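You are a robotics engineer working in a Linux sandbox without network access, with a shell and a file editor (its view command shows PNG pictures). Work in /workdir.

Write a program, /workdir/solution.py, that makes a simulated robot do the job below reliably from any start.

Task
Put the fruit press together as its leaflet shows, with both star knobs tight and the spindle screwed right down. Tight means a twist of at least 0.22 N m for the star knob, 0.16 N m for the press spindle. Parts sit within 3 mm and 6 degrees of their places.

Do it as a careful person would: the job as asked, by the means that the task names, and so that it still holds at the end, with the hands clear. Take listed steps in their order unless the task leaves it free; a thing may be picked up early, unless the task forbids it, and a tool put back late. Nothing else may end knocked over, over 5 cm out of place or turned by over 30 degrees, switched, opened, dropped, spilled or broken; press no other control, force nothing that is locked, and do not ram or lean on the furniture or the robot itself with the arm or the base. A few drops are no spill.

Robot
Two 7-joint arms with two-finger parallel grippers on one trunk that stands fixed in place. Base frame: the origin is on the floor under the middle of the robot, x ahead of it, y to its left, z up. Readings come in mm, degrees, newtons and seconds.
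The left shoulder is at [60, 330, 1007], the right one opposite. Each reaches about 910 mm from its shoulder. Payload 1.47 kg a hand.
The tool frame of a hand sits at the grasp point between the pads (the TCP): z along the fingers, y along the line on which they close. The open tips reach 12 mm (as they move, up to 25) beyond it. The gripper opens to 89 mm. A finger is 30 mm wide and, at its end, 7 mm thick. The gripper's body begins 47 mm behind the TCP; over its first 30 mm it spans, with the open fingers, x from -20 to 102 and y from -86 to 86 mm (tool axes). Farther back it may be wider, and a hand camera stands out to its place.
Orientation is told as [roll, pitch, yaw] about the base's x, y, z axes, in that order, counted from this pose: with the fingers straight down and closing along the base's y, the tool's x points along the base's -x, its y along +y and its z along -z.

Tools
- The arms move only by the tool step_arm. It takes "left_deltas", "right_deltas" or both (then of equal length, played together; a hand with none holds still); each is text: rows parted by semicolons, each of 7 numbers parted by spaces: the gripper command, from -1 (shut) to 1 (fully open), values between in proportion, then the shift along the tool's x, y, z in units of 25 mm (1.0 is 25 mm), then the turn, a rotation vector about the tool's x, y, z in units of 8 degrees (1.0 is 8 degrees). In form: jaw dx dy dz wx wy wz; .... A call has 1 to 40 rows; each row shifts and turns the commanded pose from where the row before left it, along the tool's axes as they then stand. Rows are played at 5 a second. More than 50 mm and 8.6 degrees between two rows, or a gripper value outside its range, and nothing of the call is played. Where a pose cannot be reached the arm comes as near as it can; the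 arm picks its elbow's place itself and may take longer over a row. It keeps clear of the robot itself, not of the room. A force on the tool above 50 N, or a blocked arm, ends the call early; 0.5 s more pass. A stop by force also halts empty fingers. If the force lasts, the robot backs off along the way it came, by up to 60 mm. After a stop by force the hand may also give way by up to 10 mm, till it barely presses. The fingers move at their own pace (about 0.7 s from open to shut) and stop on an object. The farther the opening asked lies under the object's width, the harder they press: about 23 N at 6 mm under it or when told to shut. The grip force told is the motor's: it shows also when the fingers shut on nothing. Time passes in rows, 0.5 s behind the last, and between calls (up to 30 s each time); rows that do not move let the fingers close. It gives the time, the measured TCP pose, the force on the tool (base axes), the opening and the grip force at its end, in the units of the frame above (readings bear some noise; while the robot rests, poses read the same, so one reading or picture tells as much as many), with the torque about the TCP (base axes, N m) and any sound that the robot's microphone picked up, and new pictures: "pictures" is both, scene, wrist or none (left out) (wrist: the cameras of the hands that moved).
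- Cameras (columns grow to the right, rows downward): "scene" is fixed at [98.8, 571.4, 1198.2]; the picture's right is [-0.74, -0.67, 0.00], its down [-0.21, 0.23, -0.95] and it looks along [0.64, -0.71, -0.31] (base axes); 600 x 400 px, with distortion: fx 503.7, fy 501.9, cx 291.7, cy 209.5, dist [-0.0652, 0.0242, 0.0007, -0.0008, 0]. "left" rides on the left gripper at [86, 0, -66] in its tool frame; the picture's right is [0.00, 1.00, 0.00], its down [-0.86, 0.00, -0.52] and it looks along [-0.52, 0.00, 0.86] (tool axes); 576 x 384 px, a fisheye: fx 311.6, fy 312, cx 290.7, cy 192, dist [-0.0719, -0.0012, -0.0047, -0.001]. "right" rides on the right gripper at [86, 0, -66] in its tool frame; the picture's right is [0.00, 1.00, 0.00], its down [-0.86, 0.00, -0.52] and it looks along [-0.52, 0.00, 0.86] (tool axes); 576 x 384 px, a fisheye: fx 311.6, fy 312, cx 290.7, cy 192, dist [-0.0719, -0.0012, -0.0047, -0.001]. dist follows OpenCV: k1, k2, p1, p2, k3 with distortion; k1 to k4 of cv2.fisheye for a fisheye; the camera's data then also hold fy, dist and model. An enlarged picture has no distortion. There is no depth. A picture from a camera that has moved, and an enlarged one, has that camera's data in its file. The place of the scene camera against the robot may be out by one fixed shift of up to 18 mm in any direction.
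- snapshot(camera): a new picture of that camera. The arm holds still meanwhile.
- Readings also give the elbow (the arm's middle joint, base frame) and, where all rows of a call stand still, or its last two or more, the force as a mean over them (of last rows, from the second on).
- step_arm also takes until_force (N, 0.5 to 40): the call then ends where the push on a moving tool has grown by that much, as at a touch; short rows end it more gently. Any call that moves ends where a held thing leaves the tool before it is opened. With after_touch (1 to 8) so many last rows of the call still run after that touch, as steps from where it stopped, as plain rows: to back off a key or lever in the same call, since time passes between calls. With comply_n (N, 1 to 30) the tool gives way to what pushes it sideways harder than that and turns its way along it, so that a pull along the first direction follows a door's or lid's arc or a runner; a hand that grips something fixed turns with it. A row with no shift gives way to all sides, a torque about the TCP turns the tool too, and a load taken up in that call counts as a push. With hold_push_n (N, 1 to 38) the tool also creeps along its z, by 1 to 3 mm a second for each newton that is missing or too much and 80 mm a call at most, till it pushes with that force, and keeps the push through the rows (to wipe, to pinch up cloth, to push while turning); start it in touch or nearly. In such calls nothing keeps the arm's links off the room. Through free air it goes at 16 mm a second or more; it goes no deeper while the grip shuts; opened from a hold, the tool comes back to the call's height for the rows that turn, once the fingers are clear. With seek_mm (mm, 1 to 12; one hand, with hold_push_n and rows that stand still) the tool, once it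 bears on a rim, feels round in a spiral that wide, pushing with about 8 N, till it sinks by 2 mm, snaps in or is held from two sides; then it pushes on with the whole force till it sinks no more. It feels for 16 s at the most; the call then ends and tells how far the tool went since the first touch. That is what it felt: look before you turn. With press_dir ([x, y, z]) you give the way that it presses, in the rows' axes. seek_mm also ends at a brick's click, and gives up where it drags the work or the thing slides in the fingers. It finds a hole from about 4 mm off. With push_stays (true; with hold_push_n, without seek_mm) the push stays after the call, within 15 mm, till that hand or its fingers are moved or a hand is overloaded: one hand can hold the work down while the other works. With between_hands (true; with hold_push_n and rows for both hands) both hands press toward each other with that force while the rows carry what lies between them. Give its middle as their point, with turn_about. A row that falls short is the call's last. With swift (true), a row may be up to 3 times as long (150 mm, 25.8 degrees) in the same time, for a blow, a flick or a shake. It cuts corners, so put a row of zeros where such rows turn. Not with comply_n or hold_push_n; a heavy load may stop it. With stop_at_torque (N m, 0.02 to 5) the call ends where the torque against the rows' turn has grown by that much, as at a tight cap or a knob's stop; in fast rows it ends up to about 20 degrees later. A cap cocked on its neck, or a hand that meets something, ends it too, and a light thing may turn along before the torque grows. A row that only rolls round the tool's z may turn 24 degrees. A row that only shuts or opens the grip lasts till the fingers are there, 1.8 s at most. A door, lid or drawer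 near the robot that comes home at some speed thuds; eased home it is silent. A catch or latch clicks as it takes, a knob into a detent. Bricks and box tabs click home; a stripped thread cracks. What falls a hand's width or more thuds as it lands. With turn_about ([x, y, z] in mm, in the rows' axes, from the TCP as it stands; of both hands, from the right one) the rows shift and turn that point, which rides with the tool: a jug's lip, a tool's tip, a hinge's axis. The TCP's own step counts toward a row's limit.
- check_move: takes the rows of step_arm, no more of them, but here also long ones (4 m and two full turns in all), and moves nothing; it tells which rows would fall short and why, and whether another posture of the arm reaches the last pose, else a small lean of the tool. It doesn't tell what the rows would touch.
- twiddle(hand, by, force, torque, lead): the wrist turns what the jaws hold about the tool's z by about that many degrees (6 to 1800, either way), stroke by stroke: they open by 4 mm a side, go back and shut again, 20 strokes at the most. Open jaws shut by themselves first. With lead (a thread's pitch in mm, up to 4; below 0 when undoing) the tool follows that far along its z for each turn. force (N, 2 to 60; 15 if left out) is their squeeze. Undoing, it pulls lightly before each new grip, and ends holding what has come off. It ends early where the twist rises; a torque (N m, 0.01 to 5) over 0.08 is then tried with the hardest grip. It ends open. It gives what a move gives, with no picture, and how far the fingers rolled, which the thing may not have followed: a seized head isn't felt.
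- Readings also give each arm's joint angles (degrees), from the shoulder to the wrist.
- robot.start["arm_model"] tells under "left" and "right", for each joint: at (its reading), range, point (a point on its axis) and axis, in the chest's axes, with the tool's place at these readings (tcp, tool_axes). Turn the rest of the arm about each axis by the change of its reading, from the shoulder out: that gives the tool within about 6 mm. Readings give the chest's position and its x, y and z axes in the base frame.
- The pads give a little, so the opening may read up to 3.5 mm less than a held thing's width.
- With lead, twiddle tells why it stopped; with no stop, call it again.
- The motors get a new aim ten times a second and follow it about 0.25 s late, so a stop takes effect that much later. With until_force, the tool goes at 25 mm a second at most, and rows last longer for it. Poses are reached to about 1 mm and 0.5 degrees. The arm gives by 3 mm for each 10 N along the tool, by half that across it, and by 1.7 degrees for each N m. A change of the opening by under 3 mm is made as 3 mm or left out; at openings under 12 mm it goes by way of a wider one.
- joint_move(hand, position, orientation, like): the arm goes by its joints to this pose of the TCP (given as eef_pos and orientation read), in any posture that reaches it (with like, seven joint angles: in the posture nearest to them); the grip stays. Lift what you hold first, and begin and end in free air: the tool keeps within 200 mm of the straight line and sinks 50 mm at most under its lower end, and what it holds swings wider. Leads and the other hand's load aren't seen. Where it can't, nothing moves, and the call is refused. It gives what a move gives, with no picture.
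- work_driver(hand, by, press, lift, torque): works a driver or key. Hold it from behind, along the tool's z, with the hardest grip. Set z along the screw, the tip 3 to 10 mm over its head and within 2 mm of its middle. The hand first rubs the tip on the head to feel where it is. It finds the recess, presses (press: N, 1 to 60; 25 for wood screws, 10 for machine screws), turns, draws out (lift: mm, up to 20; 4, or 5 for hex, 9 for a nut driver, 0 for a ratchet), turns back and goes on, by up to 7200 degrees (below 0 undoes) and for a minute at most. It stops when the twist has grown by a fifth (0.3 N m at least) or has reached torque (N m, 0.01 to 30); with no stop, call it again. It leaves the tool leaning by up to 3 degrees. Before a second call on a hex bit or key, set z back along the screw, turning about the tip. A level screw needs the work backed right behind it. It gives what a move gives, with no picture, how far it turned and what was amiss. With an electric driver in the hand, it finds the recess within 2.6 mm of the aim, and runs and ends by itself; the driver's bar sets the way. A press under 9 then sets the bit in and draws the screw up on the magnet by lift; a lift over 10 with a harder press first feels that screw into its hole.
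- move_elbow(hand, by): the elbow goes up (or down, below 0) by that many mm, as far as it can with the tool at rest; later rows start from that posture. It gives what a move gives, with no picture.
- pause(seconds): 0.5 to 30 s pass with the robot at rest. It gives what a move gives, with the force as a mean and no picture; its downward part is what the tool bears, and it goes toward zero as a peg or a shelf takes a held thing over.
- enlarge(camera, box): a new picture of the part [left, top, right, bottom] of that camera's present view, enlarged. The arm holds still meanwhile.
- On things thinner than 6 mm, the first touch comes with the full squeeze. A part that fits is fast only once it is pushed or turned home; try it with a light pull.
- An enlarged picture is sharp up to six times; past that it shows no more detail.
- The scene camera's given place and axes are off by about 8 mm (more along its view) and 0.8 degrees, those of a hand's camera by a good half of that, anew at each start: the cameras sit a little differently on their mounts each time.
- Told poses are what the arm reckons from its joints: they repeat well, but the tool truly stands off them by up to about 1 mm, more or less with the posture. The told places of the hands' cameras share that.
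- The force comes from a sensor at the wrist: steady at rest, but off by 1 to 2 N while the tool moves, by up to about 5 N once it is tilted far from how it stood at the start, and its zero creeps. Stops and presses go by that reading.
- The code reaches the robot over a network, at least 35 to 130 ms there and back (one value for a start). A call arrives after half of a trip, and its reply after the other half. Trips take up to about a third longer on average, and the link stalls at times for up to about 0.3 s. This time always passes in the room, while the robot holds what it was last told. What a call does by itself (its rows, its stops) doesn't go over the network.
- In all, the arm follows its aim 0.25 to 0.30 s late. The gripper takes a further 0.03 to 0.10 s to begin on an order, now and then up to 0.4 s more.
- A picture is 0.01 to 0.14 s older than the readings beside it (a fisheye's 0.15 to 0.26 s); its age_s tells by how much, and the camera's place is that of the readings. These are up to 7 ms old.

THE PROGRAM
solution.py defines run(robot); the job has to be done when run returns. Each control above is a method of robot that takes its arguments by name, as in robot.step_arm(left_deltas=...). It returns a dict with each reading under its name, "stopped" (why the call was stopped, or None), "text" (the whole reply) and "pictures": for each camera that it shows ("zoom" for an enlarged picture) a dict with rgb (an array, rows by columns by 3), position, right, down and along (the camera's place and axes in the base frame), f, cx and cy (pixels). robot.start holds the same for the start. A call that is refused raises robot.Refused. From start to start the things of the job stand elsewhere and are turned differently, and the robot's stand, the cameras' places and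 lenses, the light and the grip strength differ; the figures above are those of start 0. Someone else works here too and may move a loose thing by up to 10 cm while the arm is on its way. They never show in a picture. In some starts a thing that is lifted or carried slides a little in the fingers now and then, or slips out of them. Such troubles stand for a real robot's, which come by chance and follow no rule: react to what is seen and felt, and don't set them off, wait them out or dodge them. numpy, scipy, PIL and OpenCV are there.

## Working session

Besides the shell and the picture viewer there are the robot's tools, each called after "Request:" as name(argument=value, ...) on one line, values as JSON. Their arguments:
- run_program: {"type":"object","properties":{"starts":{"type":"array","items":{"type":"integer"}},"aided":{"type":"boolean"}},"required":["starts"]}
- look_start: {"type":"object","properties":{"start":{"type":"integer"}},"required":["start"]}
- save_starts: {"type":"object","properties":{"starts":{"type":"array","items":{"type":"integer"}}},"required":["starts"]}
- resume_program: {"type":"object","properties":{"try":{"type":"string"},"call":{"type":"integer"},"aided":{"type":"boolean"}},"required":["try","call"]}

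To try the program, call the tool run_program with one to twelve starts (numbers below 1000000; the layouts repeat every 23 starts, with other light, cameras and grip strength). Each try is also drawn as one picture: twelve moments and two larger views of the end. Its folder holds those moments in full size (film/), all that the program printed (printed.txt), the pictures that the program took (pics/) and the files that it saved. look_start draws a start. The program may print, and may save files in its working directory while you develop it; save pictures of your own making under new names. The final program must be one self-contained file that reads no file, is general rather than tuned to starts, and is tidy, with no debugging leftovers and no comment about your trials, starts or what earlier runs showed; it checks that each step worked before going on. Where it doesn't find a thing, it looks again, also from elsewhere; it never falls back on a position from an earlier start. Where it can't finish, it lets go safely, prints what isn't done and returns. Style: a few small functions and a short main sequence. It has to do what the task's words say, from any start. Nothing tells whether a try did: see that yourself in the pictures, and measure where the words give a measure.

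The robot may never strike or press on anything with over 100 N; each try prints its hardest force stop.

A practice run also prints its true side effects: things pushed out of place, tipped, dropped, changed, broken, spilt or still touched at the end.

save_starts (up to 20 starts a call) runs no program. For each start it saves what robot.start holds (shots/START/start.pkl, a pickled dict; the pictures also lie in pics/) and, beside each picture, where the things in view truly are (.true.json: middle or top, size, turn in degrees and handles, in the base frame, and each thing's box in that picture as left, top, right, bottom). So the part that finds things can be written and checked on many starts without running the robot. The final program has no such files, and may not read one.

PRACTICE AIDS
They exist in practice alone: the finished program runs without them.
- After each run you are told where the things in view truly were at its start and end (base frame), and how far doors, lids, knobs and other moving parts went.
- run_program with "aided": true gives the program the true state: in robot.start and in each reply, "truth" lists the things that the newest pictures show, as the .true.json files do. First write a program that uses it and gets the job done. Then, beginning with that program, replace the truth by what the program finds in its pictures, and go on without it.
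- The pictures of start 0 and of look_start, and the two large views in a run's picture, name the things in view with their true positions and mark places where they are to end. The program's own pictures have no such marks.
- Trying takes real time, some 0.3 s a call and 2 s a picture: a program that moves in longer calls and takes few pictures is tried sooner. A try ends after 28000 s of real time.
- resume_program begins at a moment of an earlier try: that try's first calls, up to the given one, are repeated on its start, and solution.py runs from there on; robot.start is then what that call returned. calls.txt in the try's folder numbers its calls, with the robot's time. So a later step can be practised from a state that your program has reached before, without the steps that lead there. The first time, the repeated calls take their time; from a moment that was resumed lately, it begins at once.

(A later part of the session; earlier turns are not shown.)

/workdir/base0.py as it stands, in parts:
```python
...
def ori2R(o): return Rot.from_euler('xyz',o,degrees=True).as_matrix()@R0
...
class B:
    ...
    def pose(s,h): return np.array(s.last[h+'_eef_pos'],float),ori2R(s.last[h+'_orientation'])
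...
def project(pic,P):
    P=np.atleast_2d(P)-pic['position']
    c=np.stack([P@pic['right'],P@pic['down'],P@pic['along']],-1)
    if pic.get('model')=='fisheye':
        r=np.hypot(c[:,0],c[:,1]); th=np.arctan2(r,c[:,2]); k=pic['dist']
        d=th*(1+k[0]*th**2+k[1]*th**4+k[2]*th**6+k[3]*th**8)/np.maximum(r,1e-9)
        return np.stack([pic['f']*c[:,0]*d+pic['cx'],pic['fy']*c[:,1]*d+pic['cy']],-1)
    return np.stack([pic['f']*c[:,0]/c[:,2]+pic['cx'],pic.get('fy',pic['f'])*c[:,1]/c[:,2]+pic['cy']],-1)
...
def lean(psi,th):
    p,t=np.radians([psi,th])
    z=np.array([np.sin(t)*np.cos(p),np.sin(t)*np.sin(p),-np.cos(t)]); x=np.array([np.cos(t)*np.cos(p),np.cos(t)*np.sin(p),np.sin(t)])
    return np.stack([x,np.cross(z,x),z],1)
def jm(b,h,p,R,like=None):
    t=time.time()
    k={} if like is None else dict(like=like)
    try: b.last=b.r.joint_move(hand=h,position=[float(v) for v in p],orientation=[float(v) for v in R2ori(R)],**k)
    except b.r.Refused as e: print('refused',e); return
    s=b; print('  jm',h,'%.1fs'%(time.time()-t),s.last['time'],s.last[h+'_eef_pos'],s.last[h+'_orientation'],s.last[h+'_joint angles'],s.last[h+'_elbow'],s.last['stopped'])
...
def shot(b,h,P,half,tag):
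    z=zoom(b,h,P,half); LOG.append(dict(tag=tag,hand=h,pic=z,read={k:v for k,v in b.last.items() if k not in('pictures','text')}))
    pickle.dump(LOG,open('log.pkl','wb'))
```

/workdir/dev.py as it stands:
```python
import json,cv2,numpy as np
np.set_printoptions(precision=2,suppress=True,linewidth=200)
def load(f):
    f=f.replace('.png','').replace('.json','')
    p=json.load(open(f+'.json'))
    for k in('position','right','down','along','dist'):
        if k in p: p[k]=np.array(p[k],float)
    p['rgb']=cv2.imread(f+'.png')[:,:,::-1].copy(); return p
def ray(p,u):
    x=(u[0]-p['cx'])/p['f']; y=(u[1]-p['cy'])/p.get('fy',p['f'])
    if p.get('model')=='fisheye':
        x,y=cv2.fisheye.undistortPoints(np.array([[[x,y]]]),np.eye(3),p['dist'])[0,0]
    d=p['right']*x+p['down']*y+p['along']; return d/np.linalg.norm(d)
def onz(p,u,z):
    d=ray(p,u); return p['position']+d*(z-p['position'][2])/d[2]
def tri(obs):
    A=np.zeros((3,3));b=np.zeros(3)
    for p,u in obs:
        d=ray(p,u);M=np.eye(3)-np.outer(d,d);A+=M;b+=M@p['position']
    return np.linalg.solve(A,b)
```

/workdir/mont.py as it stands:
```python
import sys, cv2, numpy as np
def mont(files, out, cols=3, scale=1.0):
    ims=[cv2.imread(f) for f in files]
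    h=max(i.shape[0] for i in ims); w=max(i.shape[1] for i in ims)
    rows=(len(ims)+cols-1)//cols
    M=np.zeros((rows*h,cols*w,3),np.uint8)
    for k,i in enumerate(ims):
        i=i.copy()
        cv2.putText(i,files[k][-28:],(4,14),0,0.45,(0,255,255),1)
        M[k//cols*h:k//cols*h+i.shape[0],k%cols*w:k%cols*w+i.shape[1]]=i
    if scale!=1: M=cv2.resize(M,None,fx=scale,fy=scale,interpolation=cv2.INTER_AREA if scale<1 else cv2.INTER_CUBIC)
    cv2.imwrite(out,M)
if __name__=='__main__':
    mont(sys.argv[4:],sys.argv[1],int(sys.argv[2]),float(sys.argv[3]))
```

Request:
run_program(starts=[2], aided=true)

```text
start 2: the program ran to its end; ended at 72 s after 47 calls; force stops 0; side effects: none; picture: runs/004_start2/film.png
truly, at the start (base frame, mm): basket stave middle [634.0, 300.0, 796.0], turned -90.0 degrees; basket stave middle [634.0, 262.0, 796.0], turned -90.0 degrees; basket stave middle [634.0, 224.0, 796.0], turned -90.0 degrees; basket stave middle [634.0, 186.0, 796.0], turned -90.0 degrees; basket stave middle [634.0, 148.0, 796.0], turned -90.0 degrees; basket stave middle [634.0, 110.0, 796.0], turned -90.0 degrees; basket stave middle [706.0, 300.0, 796.0], turned -90.0 degrees; basket stave middle [706.0, 262.0, 796.0], turned -90.0 degrees; basket stave middle [706.0, 224.0, 796.0], turned -90.0 degrees; basket stave middle [706.0, 186.0, 796.0], turned -90.0 degrees; basket stave middle [706.0, 148.0, 796.0], turned -90.0 degrees; basket stave middle [706.0, 110.0, 796.0], turned -90.0 degrees; basket hoop middle [786.0, -358.0, 749.0], turned 160.0 degrees; pressing plate middle [884.0, 251.0, 782.0], turned -135.0 degrees; press crossbeam middle [545.0, -54.0, 754.0], turned -98.0 degrees; spacer sleeve middle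 [523.0, 122.0, 770.0], turned 20.0 degrees
truly, at the end (base frame, mm): basket stave middle [634.0, 300.0, 796.0], turned -90.0 degrees; basket stave middle [634.0, 262.0, 796.0], turned -90.0 degrees; basket stave middle [634.0, 224.0, 796.0], turned -90.0 degrees; basket stave middle [634.0, 186.0, 796.0], turned -90.0 degrees; basket stave middle [634.0, 148.0, 796.0], turned -90.0 degrees; basket stave middle [634.0, 110.0, 796.0], turned -90.0 degrees; basket stave middle [706.0, 300.0, 796.0], turned -90.0 degrees; basket stave middle [706.0, 262.0, 796.0], turned -90.0 degrees; basket stave middle [706.0, 224.0, 796.0], turned -90.0 degrees; basket stave middle [706.0, 186.0, 796.0], turned -90.0 degrees; basket stave middle [706.0, 148.0, 796.0], turned -90.0 degrees; basket stave middle [706.0, 110.0, 796.0], turned -90.0 degrees; basket hoop middle [786.0, -358.0, 749.0], turned 160.0 degrees; pressing plate middle [884.0, 251.0, 782.0], turned -135.0 degrees; press crossbeam middle [545.0, -54.0, 754.0], turned -98.0 degrees; spacer sleeve middle [523.0, 122.0, 770.0], turned 20.0 degrees
0.2, 39.6, 150.2] [0.4, -0.3, 0.6] 88.8 [-0.3, 32.4, 38.4, 91.4, -41.2, 26.4, 28.1] None
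     err [ 1.1  0.3 -0.7] [0.1 0.4 0.1] [252.0, 298.0, 1232.2]
[('basket hoop', [786.0, -358.0, 749.0], [142.0, 142.0, 18.0], [740.0, 758.0], 0, None), ('pressing plate', [884.0, 251.0, 782.0], [106.0, 106.0, 85.0], [740.0, 825.0], 0, [[884.0, 251.0, 808.0]]), ('press crossbeam', [545.0, -54.0, 754.0], [280.0, 36.0, 28.0], [740.0, 768.0], 0, None), ('spacer sleeve', [523.0, 122.0, 770.0], [22.0, 21.0, 60.0], [740.0, 800.0], 0, None)]
  play left 9 3.0s 55.3 [640.2, -0.4, 1000.5] [-0.3, 40.3, 99.6] [-0.4, 0.0, 0.1] 88.8 [-33.2, 53.1, 77.5, 92.2, -26.6, 45.3, -42.3] None
     err [ 0.2 -0.4  0.5] [-0.3 -0.3 -0.2] [290.0, 419.0, 1174.0]
[('basket hoop', [786.0, -358.0, 749.0], [142.0, 142.0, 18.0], [740.0, 758.0], 0, None), ('pressing plate', [884.0, 251.0, 782.0], [106.0, 106.0, 85.0], [740.0, 825.0], 0, [[884.0, 251.0, 808.0]]), ('press crossbeam', [545.0, -54.0, 754.0], [280.0, 36.0, 28.0], [740.0, 768.0], 0, None), ('spacer sleeve', [523.0, 122.0, 770.0], [22.0, 21.0, 60.0], [740.0, 800.0], 0, None)]
  play left 14 3.5s 58.8 [599.5, -0.1, 979.8] [-0.2, 40.3, -169.9] [0.9, -0.7, 0.9] 88.8 [14.2, 17.4, 27.5, 105.3, -57.7, 45.5, 86.4] None
     err [-0.5 -0.1 -0.2] [ 0.2 -0.3  0.2] [182.1, 274.1, 1273.0]
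[('basket hoop', [786.0, -358.0, 749.0], [142.0, 142.0, 18.0], [740.0, 758.0], 0, None), ('pressing plate', [884.0, 251.0, 782.0], [106.0, 106.0, 85.0], [740.0, 825.0], 0, [[884.0, 251.0, 808.0]]), ('press crossbeam', [545.0, -54.0, 754.0], [280.0, 36.0, 28.0], [740.0, 768.0], 0, None), ('spacer sleeve', [523.0, 122.0, 770.0], [22.0, 21.0, 60.0], [740.0, 800.0], 0, None)]
  play left 16 5.0s 63.5 [481.0, 200.2, 1049.9] [1.2, 80.1, 91.2] [0.0, 0.1, 0.8] 88.8 [-59.1, 50.5, 62.8, 100.6, -139.9, -66.5, 64.3] None
     err [ 1.   0.2 -0.1] [-0.1  0.2  0. ] [224.1, 513.1, 1175.2]
  play right 11 3.1s 66.2 [480.9, -120.1, 1000.8] [-0.2, 0.2, 179.9] [0.0, 0.0, 0.2] 19.7 [15.8, -1.3, 10.6, 112.8, 0.4, 68.2, 26.3] None
     err [ 0.9 -0.1  0.8] [ 0.2 -0.2 -0.1] [100.9, -308.0, 1301.1]
  play right 16 4.0s 70.1 [480.2, -119.5, 999.0] [0.0, 0.0, 90.1] [0.1, 0.0, 0.1] 19.7 [15.0, -1.1, 11.5, 112.8, 0.2, 68.3, 116.3] None
     err [ 0.2  0.5 -1. ] [0.  0.  0.1] [102.0, -308.0, 1301.1]
  play right 5 1.7s 71.8 [479.2, -120.1, 1000.2] [0.1, 0.0, 89.8] [0.2, 0.0, 0.2] 88.8 [15.0, -1.3, 11.5, 112.8, 0.3, 68.5, 116.5] None
     err [-0.8 -0.1  0.2] [ 0.   0.1 -0.2] [100.9, -308.0, 1301.2]
```

```bash
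cd /workdir; grep -v "^\[" runs/004_start2/printed.txt | cut -c1-175 | head -44; grep -o "('[a-z ]*'" runs/004_start2/printed.txt | sort | uniq -c; python3 - <<'E'
import pickle,cv2,numpy as np
L=pickle.load(open('/workdir/runs/004_start2/log.pkl','rb'))
for i,l in enumerate(L): cv2.imwrite(f'/workdir/tmp/L{i:02d}.png',l['pic']['rgb'][:,:,::-1])
print(len(L))
E
python3 mont.py tmp/m.png 3 1 tmp/L{00,01,02,07,10,13,18,19,20}.png
```

```text
  jm left 3.7s 2.9 [420.1, 450.4, 1079.7] [0.0, 29.9, 180.0] [-24.5, -41.1, 0.3, 144.0, 15.6, 50.5, -31.4] [-78.9, 266.0, 1262.0] None
  jm right 3.7s 6.3 [560.1, -150.0, 1019.7] [-0.1, 30.0, -160.1] [-8.3, -9.6, 27.4, 129.2, 9.2, 29.5, -6.9] [61.1, -305.9, 1304.1] None
  play right 6 2.7s 8.1 [689.8, -110.0, 960.2] [0.1, 31.0, -159.8] [0.1, -0.1, 0.2] 88.8 [-3.2, 21.8, 24.4, 104.3, -17.5, 25.4, 10.8] None
     err [-0.2  0.   0.2] [-0.1 -0.   0.1] [214.0, -317.1, 1260.9]
  play right 5 1.9s 9.8 [680.0, -100.0, 899.8] [0.2, 25.4, 179.9] [-0.1, 0.0, 0.2] 88.8 [9.6, 27.3, 14.1, 100.7, -30.0, 32.2, 43.7] None
     err [ 0.   0.  -0.2] [-0.2 -0.4 -0.2] [235.1, -287.0, 1244.1]
  play right 7 2.8s 12.2 [620.7, -150.1, 960.4] [-0.5, 54.4, -160.4] [0.3, -0.1, 0.2] 88.8 [53.8, 12.8, -46.9, 135.6, -39.5, -25.1, 37.4] None
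     err [ 0.7 -0.1  0.4] [0.1 0.7 0. ] [149.8, -272.1, 1285.0]
  play right 9 4.2s 15.9 [689.7, -190.2, 1000.1] [0.1, 45.1, -109.7] [0.0, 0.4, 0.4] 88.8 [-56.6, 66.9, 89.1, 95.0, -37.6, 50.9, -43.9] None
     err [-0.3 -0.2  0.1] [ 0.1 -0.1  0.2] [252.0, -526.1, 1120.9]
  play right 16 4.1s 19.8 [620.2, -60.1, 980.4] [-0.4, 40.1, 139.6] [0.2, -0.4, -0.1] 88.8 [5.1, 28.6, 42.5, 91.7, -62.5, 74.3, 106.6] None
     err [ 0.2 -0.1  0.4] [ 0.2 -0.3 -0.1] [230.7, -279.1, 1245.9]
  play right 20 4.8s 24.5 [600.1, -119.9, 959.8] [-0.2, 19.9, -80.2] [0.0, 0.3, 0.3] 88.8 [-42.1, 50.3, 80.2, 93.2, -32.6, 70.0, -60.3] None
     err [ 0.1  0.1 -0.2] [-0.1  0.2 -0.1] [265.9, -446.0, 1187.1]
  play right 12 3.4s 27.5 [600.2, -109.3, 950.0] [0.0, -10.0, -9.9] [0.2, -0.2, 0.1] 88.8 [-35.5, 48.4, 83.0, 97.1, -58.2, 76.0, -112.9] None
     err [0.2 0.7 0. ] [-0.  -0.   0.1] [272.0, -417.0, 1197.0]
  jm right 3.1s 30.3 [560.3, -350.5, 1000.2] [0.2, 30.0, 180.0] [-33.2, -15.1, 30.2, 136.8, 18.4, 27.2, -16.0] [47.0, -290.1, 1302.1] None
  play right 6 1.8s 32.0 [499.7, -379.1, 879.4] [-0.3, 31.2, -180.0] [0.0, -0.3, 0.1] 88.8 [-16.7, -8.5, 16.8, 154.5, 44.9, 3.4, -43.7] None
     err [-0.3  0.9 -0.6] [ 0.3 -0.2  0.2] [71.0, -317.0, 1304.0]
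  play right 8 2.5s 34.3 [689.4, -500.1, 880.1] [0.2, 31.0, -179.8] [-0.1, -0.4, 0.3] 88.8 [-19.9, 25.1, 5.1, 110.5, 22.4, 15.6, -36.1] None
     err [-0.6 -0.1  0.1] [-0.2 -0.   0.1] [223.1, -384.0, 1249.9]
  play right 6 1.9s 36.2 [740.5, -360.7, 900.0] [0.1, 31.0, 179.9] [0.0, -0.3, 0.2] 88.8 [2.8, 27.6, -5.6, 104.1, 10.5, 17.7, -10.5] None
     err [ 0.5 -0.7  0. ] [-0.1  0.  -0.2] [242.0, -326.0, 1242.0]
  play right 5 1.9s 37.9 [619.9, -369.4, 900.0] [0.1, 31.0, 179.9] [0.3, -0.2, 0.2] 88.8 [0.8, 8.2, -3.9, 132.5, 12.8, 8.5, -14.9] None
     err [-0.1  0.6  0. ] [-0.1  0.  -0.2] [154.0, -332.1, 1289.9]
  play right 10 3.0s 40.5 [519.3, -60.2, 962.4] [-0.3, 30.9, -159.9] [0.3, 0.1, 0.4] 88.8 [18.6, -3.8, 12.2, 134.5, -13.6, 19.2, 22.4] None
     err [-0.7 -0.2  2.4] [0.2 0.2 0.3] [86.9, -309.0, 1303.2]
  play right 10 3.1s 43.2 [449.4, -400.7, 1049.9] [0.0, 29.8, -180.0] [0.1, -0.2, 0.1] 88.8 [4.8, -39.5, -15.4, 147.7, -7.4, 41.4, -5.5] None
     err [-0.6 -0.7 -0.1] [-0.   0.2  0. ] [-86.0, -356.3, 1265.0]
  play left 10 3.0s 45.8 [640.8, 200.2, 980.4] [0.0, 31.1, -179.9] [0.3, -0.2, 0.8] 88.8 [-24.8, 8.0, 39.4, 118.8, -26.8, 26.9, 34.0] None
     err [0.8 0.2 0.4] [ 0.  -0.1  0.1] [147.3, 334.0, 1292.1]
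  play left 6 2.1s 47.6 [800.2, 250.2, 940.3] [0.2, 50.0, 180.0] [0.7, -0.9, 1.5] 88.8 [-9.4, 35.5, 14.2, 92.3, -68.9, 7.2, 63.8] None
     err [0.2 0.2 0.3] [-0.1 -0.  -0.2] [271.1, 352.0, 1215.9]
  play left 10 3.0s 50.3 [499.2, 129.6, 899.8] [-0.1, 31.2, 160.1] [0.2, -0.2, 0.4] 88.8 [-15.5, -6.7, 41.9, 149.0, 6.0, 5.1, 1.7] None
     err [-0.8 -0.4 -0.2] [ 0.  -0.2  0.2] [74.1, 297.1, 1303.1]
  play left 9 2.9s 52.8 [681.1, -49.7, 999.3] [0.2, 39.6, 150.2] [0.4, -0.3, 0.6] 88.8 [-0.3, 32.4, 38.4, 91.4, -41.2, 26.4, 28.1] None
     err [ 1.1  0.3 -0.7] [0.1 0.4 0.1] [252.0, 298.0, 1232.2]
  play left 9 3.0s 55.3 [640.2, -0.4, 1000.5] [-0.3, 40.3, 99.6] [-0.4, 0.0, 0.1] 88.8 [-33.2, 53.1, 77.5, 92.2, -26.6, 45.3, -42.3] None
     err [ 0.2 -0.4  0.5] [-0.3 -0.3 -0.2] [290.0, 419.0, 1174.0]
  play left 14 3.5s 58.8 [599.5, -0.1, 979.8] [-0.2, 40.3, -169.9] [0.9, -0.7, 0.9] 88.8 [14.2, 17.4, 27.5, 105.3, -57.7, 45.5, 86.4] None
     err [-0.5 -0.1 -0.2] [ 0.2 -0.3  0.2] [182.1, 274.1, 1273.0]
  play left 16 5.0s 63.5 [481.0, 200.2, 1049.9] [1.2, 80.1, 91.2] [0.0, 0.1, 0.8] 88.8 [-59.1, 50.5, 62.8, 100.6, -139.9, -66.5, 64.3] None
     err [ 1.   0.2 -0.1] [-0.1  0.2  0. ] [224.1, 513.1, 1175.2]
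  play right 11 3.1s 66.2 [480.9, -120.1, 1000.8] [-0.2, 0.2, 179.9] [0.0, 0.0, 0.2] 19.7 [15.8, -1.3, 10.6, 112.8, 0.4, 68.2, 26.3] None
     11 ('basket hoop'
     11 ('press crossbeam'
     11 ('pressing plate'
     11 ('spacer sleeve'
21
```

View /workdir/tmp/m.png

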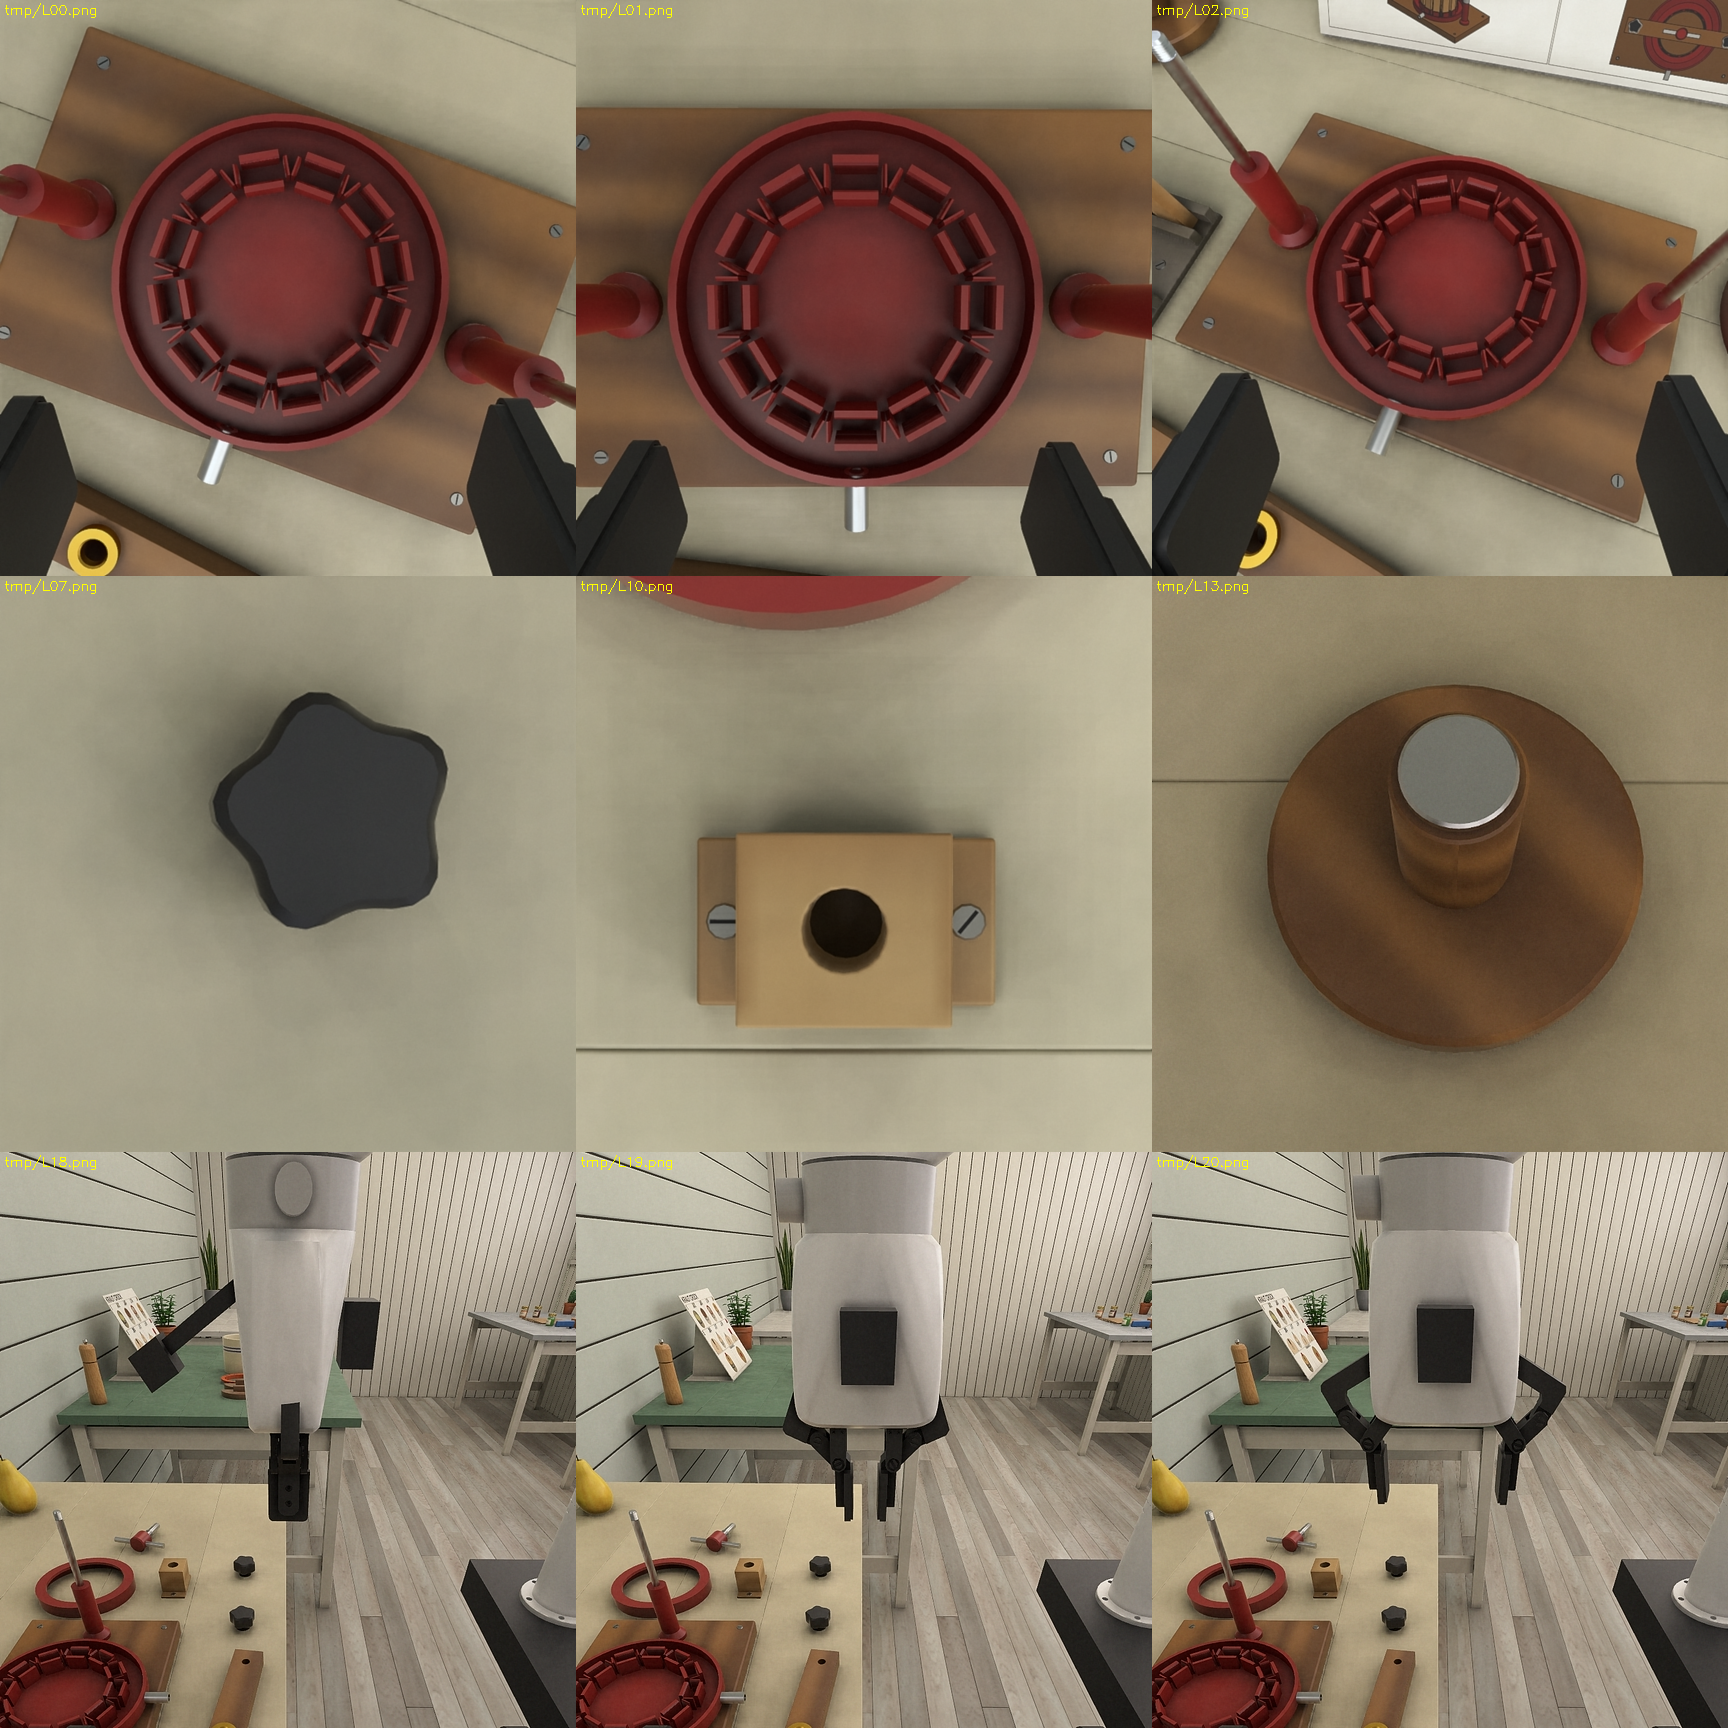

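```bash
cd /workdir; cat >> dev.py <<'E'
import pickle
from scipy.spatial.transform import Rotation as Rot
from scipy.optimize import least_squares
from base0 import project, ori2R, lean
def corrected(p,c):
    q=dict(p); A=np.stack([p['right'],p['down'],p['along']],1)
    q['position']=p['position']+A@c[:3]; A=A@Rot.from_rotvec(np.radians(c[3:6])).as_matrix()
    q['right'],q['down'],q['along']=A.T; return q
def ortho(p,x0,x1,y0,y1,z,s):
    X,Y=np.meshgrid(np.arange(x1,x0,-1/s),np.arange(y1,y0,-1/s),indexing='ij')
    u=project(p,np.stack([X.ravel(),Y.ravel(),np.full(X.size,z)],1)).reshape(*X.shape,2).astype(np.float32)
    return cv2.remap(p['rgb'],u[...,0],u[...,1],cv2.INTER_CUBIC)
def show(name,img): cv2.imwrite('/workdir/tmp/'+name+'.png',np.ascontiguousarray(img[:,:,::-1]))
E
cat > cal1.py <<'E'
from dev import *
L=pickle.load(open('runs/004_start2/log.pkl','rb'))
S=np.array([[720+a,-100+b,764.] for a in(-83,83) for b in(-138,138)])
obs=[]
for i in list(range(7))+[15,16,17]:
    p=L[i]['pic']; im=p['rgb'].astype(float); sat=(im[...,0]-im[...,2])/(im.sum(2)+1)
    m=((sat<0.07)&(im.sum(2)>60)).astype(np.uint8)
    n,lab,st,ce=cv2.connectedComponentsWithStats(m)
    for k,u in enumerate(project(p,S)):
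        r=4*p['f']/np.dot(S[k]-p['position'],p['along'])
        c=[j for j in range(1,n) if 0.4<st[j,4]/(np.pi*r*r)<1.6 and np.linalg.norm(ce[j]-u)<5*r and st[j,0]>0 and st[j,1]>0 and st[j,0]+st[j,2]<576 and st[j,1]+st[j,3]<576]
        if len(c)==1: obs.append((i,k,ce[c[0]]))
print(len(obs))
def res(x):
    return np.concatenate([project(corrected(L[i]['pic'],x[:6] if i<7 else x[6:12]),x[12:].reshape(4,3)[k])[0]-u for i,k,u in obs]+[x[:12]/np.array([8,8,8,1,1,1]*2)*.3])
r=least_squares(res,np.r_[np.zeros(12),S.ravel()])
print(r.x[:6],r.x[6:12]);print(r.x[12:].reshape(4,3))
for o,e in zip(obs,r.fun[:-12].reshape(-1,2)): print(o[0],o[1],e,end='; ')
np.save('tmp/cal.npy',r.x[:12])
for l in L[:2]:
    p=l['pic'];rd=l['read'];R=ori2R(rd['right_orientation']);print('\n',R.T@(p['position']-rd['right_eef_pos']),R.T@p['along'],p['f'],p['cx'],p['cy'])
E
python3 cal1.py
```

```text
22
[ 1.19 -3.46 -3.5   0.12  0.47 -0.42] [-2.92  6.85 -1.29 -0.65 -0.32 -0.25]
[[ 642.78 -236.85  761.95]
 [ 642.2    39.15  762.  ]
 [ 807.4  -236.73  761.65]
 [ 806.55   39.92  761.67]]
0 0 [0.08 0.26]; 0 2 [-0.25  0.15]; 0 3 [0.43 0.18]; 1 0 [-0.59  0.01]; 1 1 [-0.39  0.1 ]; 1 2 [-0.35  0.04]; 2 0 [ 0.44 -0.1 ]; 2 1 [0.5  0.17]; 2 2 [0.25 0.03]; 2 3 [0.46 0.33]; 3 0 [0.03 0.25]; 3 3 [-0.77 -0.31]; 4 0 [0.04 0.16]; 4 1 [ 0.1 -0.3]; 4 2 [ 0.13 -0.64]; 4 3 [-0.82 -0.74]; 5 1 [-0.04  0.38]; 5 3 [-0.4  0.3]; 6 0 [0.21 0.2 ]; 6 1 [ 0.38 -0.12]; 6 3 [ 0.53 -0.22]; 15 3 [-0.    0.01]; 
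 [ 86.2    0.74 -65.92] [-0.52  0.    0.86] 528.5 287.0 270.3

 [ 86.29   0.44 -65.63] [-0.52  0.    0.86] 452.0 290.8 332.7
```

```bash
cd /workdir; cat > cal2.py <<'E'
from dev import *
L=pickle.load(open('runs/004_start2/log.pkl','rb')); c=np.load('tmp/cal.npy')[:6]
def plane(p,o,a,b,na,nb,s):
    A,B=np.meshgrid(np.arange(na[0],na[1],1/s),np.arange(nb[1],nb[0],-1/s))
    P=np.array(o)+A[...,None]*np.array(a)+B[...,None]*np.array(b)
    u=project(p,P.reshape(-1,3)).reshape(*A.shape,2).astype(np.float32)
    im=cv2.remap(p['rgb'],u[...,0],u[...,1],cv2.INTER_CUBIC)
    im=(255*(im/255.)**.7).astype(np.uint8)
    g=10 if s>=4 else 20
    for v in range(int(np.ceil(na[0]/g))*g,int(na[1]),g):
        x=int(round((v-na[0])*s)); im[::4,x]=(0,255,255); cv2.putText(im,str(v),(x+1,10),0,.33,(255,255,0))
    for v in range(int(np.ceil(nb[0]/g+.01))*g,int(nb[1]),g):
        y=int(round((nb[1]-v)*s)); im[y,::4]=(0,255,255); cv2.putText(im,str(v),(0,y-1),0,.33,(255,255,0))
    return im
def tile(ims,cols):
    h=max(i.shape[0] for i in ims); w=max(i.shape[1] for i in ims); M=np.zeros((h*((len(ims)+cols-1)//cols),w*cols,3),np.uint8)
    for k,i in enumerate(ims): M[k//cols*h:k//cols*h+i.shape[0],k%cols*w:k%cols*w+i.shape[1]]=i
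    return M
if __name__=='__main__':
    ld=lambda f:corrected(load('runs/'+f),c)
    a=plane(ld('003_start2/pics/016_zoom'),[724.7,-98.6,0],[0,1,0],[0,0,1],(-135,-60),(745,945),4)
    b=plane(corrected(L[1]['pic'],c),[724.7,-98.6,778],[0,-1,0],[1,0,0],(-50,50),(0,100),8)
    d=plane(ld('003_start2/pics/017_zoom'),[724.7-70,-98.6,0],[0,1,0],[0,0,1],(-40,40),(740,810),6)
    M=np.zeros((800,300+800+480,3),np.uint8); M[:800,:300]=a; M[:,300:1100]=b; M[:420,1100:]=d
    e=plane(ld('002_start2/pics/007_zoom'),[724.7,-98.6,778],[0,-1,0],[1,0,0],(-30,30),(-85,-40),8); M[430:790,1100:]=e
    show('m',M)
E
python3 cal2.py
```

```text
(no output)
```

View /workdir/tmp/m.png

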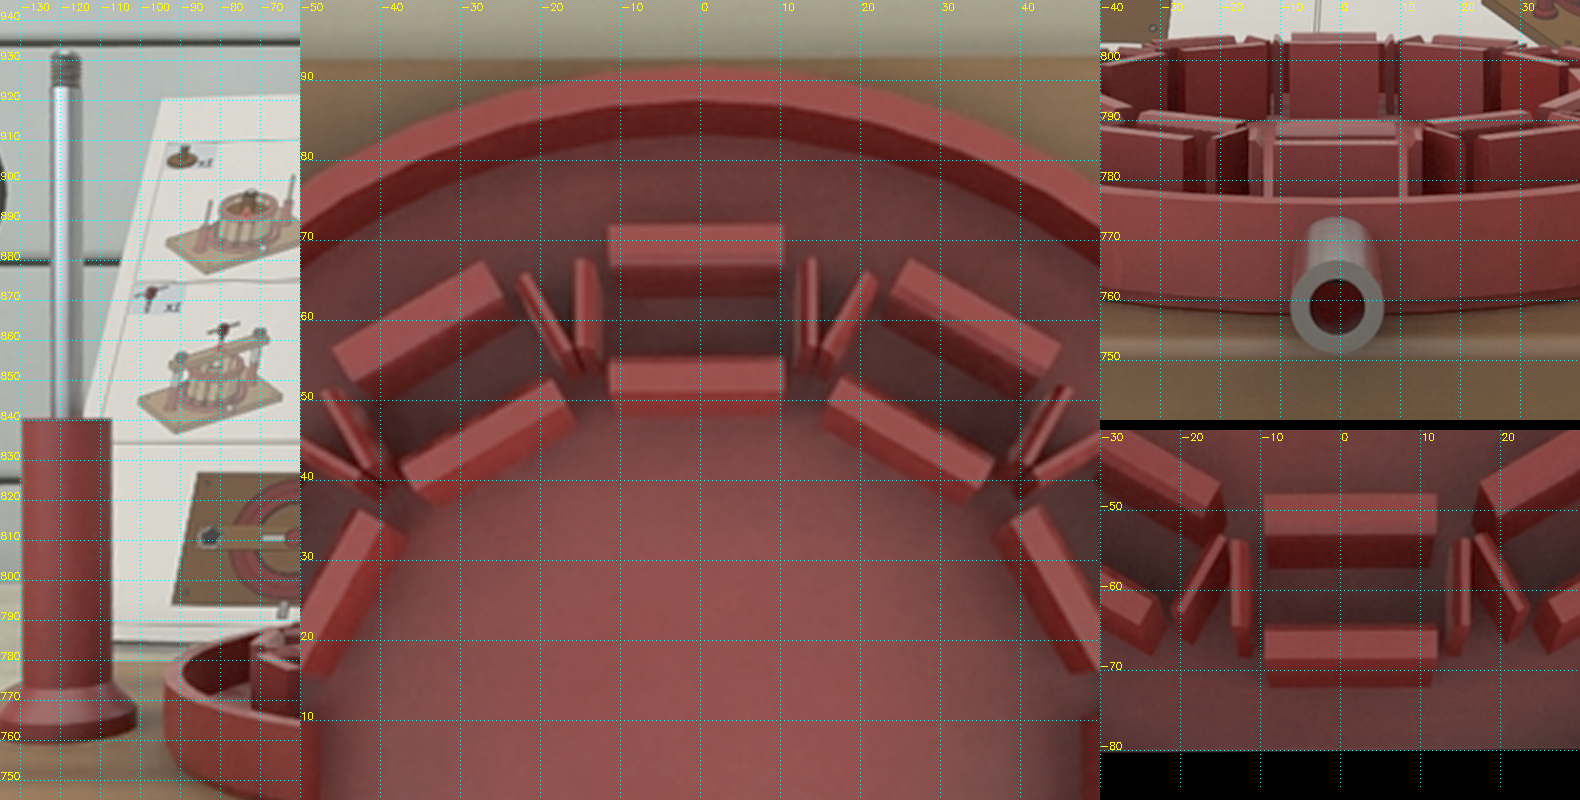

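```bash
cd /workdir; cat > cal3.py <<'E'
from cal2 import *
ims=[]
for i,ax in((18,0),(19,1),(20,1)):
    l=L[i]; R=ori2R(l['read']['right_orientation']); p=np.array(l['read']['right_eef_pos'])
    ims.append(plane(l['pic'],p,R[:,ax],-R[:,2],(-70,110) if ax==0 else (-100,70),(-35,190),3.2))
show('m',tile(ims,3))
ld=lambda f:corrected(load('runs/'+f),c)
s=corrected(L[8]['pic'],c); k=corrected(L[7]['pic'],c)
ims=[plane(s,[720,-500,753],[0,-1,0],[1,0,0],(-55,55),(-50,50),5),
plane(ld('003_start2/pics/010_zoom'),[538,-405,0],[0,1,0],[0,0,1],(-40,40),(720,790),6),
plane(k,[535,-400,767],[0,-1,0],[1,0,0],(-30,40),(-30,40),7),
plane(corrected(L[11]['pic'],c),[545,-54,762],[-.139,-.99,0],[.99,-.139,0],(-10,145),(-30,30),3.5),
plane(ld('003_start2/pics/018_zoom'),[545,-54,0],[0.139,.99,0],[0,0,1],(-40,40),(720,790),6),
plane(ld('003_start2/pics/013_zoom'),[650,-370,0],[0,1,0],[0,0,1],(-40,40),(720,800),6)]
show('m2',tile(ims,3))
print(tri([(k,(330,233)),(ld('003_start2/pics/010_zoom'),(207,460))]))
print('stand',tri([(corrected(L[10]['pic'],c),(845-576,930-576)),(ld('003_start2/pics/013_zoom'),(1423-1152,412))]))
E
python3 cal3.py
```

```text
[ 547.69 -410.33  765.36]
stand [ 652.47 -369.53  780.52]
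```

View /workdir/tmp/m.png

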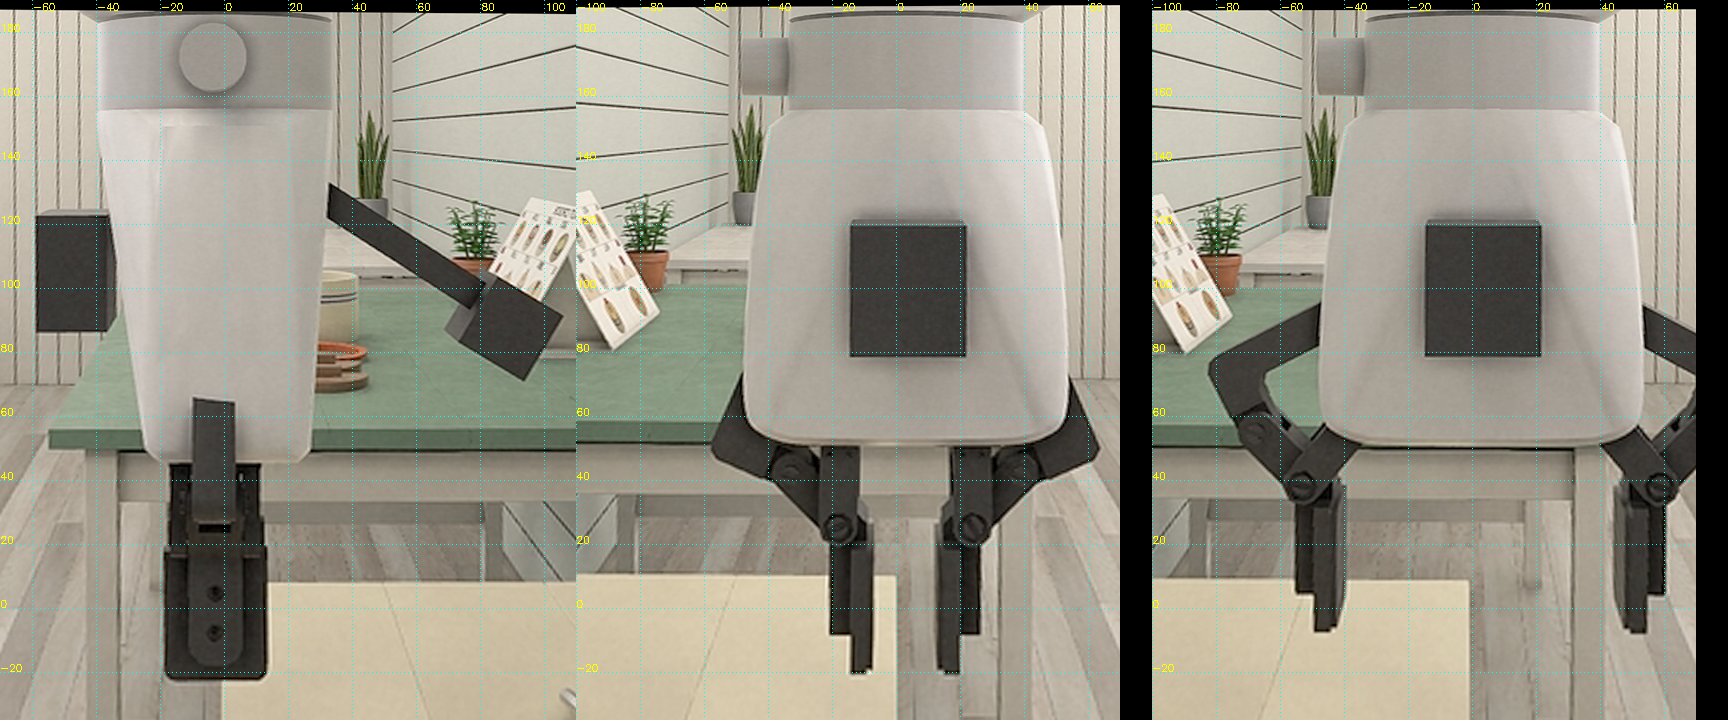

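View /workdir/tmp/m2.png

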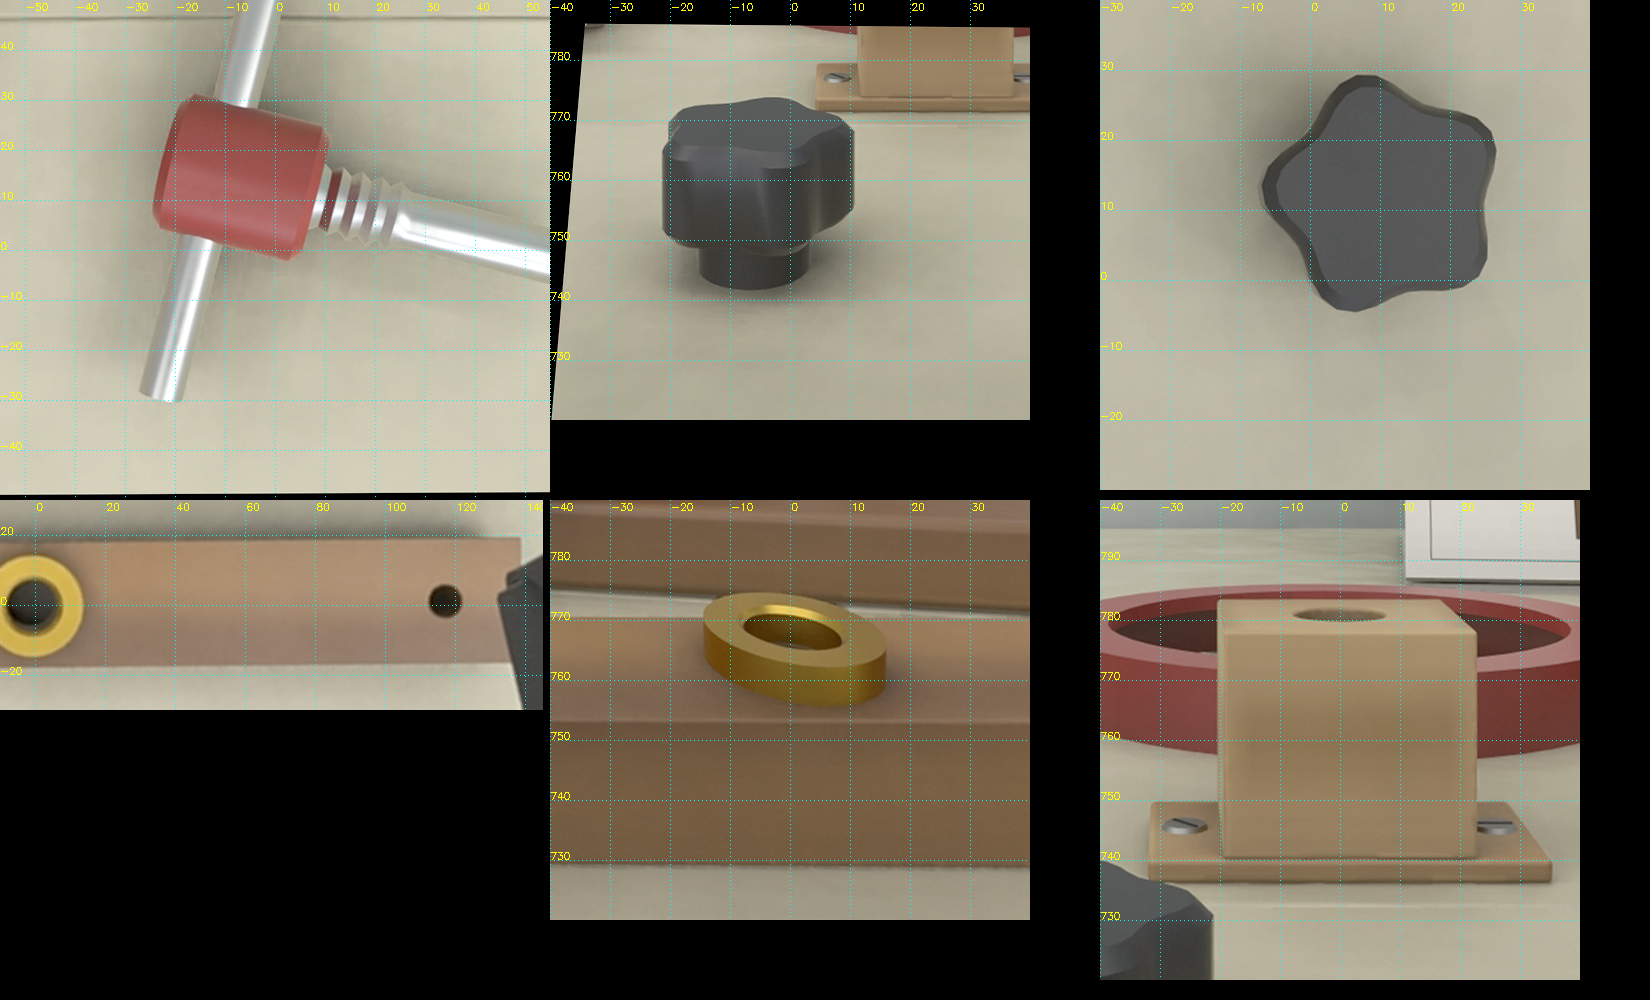

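```bash
cd /workdir; cat >> base0.py <<'E'
def J(w): return w/44.45-1
def tip(w):
    a=np.arccos(np.clip((w/2+26.003-35)/55,-1,1)); return 55*np.sin(a)-30.04
def rd(b,h):
    s=b.last; return 't=%.1f p=%s o=%s F=%s T=%s w=%s g=%s %s'%(s['time'],s[h+'_eef_pos'],s[h+'_orientation'],s[h+'_wrist_force'],s[h+'_wrist_torque'],s[h+'_width'],s[h+'_grasp_force'],s['stopped'] or '')
def play(b,h,rows,tag='',**k):
    b.last=b.r.step_arm(**{h+'_deltas':';'.join(' '.join('%.4f'%v for v in r) for r in rows)},**k)
    extra=[l for l in b.last['text'].split('\n') if not l.startswith(('time','left_','right_','chest','left joints','right joints'))]
    if tag is not None: print(tag,rd(b,h),*extra)
    return b.last
def mv(b,h,p,R=None,step=45,settle=1,tag=None,jaw=None,**k):
    if R is None: R=b.pose(h)[1]
    rows=b.rows(h,p,R,jaw=jaw,step=step); rows+=[[b.jaw[h],0,0,0,0,0,0]]*settle
    return play(b,h,rows,tag,**k)
def grip(b,h,w,tag='grip'):
    b.jaw[h]=max(-1,J(w)); return play(b,h,[[b.jaw[h],0,0,0,0,0,0]]*2,tag)
def tr(b,name): return [(t['centre'],t['yaw'],t['tilt']) for t in b.last.get('truth',[]) if name in t['name']]
Z=np.array([0,0,1.])
E
cat base0.py > solution.py; cat >> solution.py <<'E'
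def run(robot):
    b=B(robot); h='right'
    jm(b,'left',[420,500,1080],lean(0,30),[0,0,0,110,0,60,0])
    jm(b,h,[560,-100,1000],lean(40,30),[20,0,0,110,0,60,0])
    R=lean(90,30)
    for n,(sy,a,rel) in enumerate([(110,180,0),(148,-90,14)]):
        R=lean(90,30); top=np.array([634,sy+1,846.]); p=top+[0,2,-14]-tip(10)*R[:,2]
        mv(b,h,p+60*Z,R,jaw=J(26),tag='pre'); print(p+60*Z)
        if n==0:
            for i in range(3): play(b,h,[[b.jaw[h],0,0,0,0,0,0]],'zero')
            for d in ([.5,0,0],[.5,0,0],[0,.5,0],[0,-1,0],[0,0,.5]):
                play(b,h,[[b.jaw[h],*(R.T@d/25),0,0,0],[b.jaw[h],0,0,0,0,0,0]],'small %s'%d)
        mv(b,h,p,R,step=20,tag='at',until_force=6)
        grip(b,h,0)
        mv(b,h,p+20*Z,R,step=10,tag='lift')
        mv(b,h,p+70*Z,R,tag='lift')
        s=np.array([724.7+60*np.cos(np.radians(a)),-98.6+60*np.sin(np.radians(a)),886.])
        R2=lean(a-90 if a==180 else 0,30); q=s+R2@R.T@(p-top)
        mv(b,h,q+[-60,0,60],R2); mv(b,h,q+8*Z,R2,step=20,tag='over'); print(q)
        shot(b,h,s-100*Z,40,'stave'); shot(b,h,s-100*Z,130,'stave')
        if rel:
            mv(b,h,q-(20-rel)*Z,R2,step=3,tag='down',until_force=5)
        else:
            for dz in (0,3,6,9,12,15,18,20,22,24):
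                mv(b,h,q-dz*Z,R2,step=3,tag='down%d'%dz,until_force=8)
                if b.last['stopped']: break
            for i in range(2): play(b,h,[[b.jaw[h],0,0,0,0,0,0]]*2,'zero')
        shot(b,h,s-100*Z,40,'stave'); print(tr(b,'stave'))
        grip(b,h,16)
        mv(b,h,q+40*Z,R2,step=15,tag='up')
        shot(b,h,s-60*Z,60,'stave'); print([t for t in tr(b,'stave') if t[0][1]<50])
        mv(b,h,q+[-100,0,80],R2)
E
```

```text
(no output)
```

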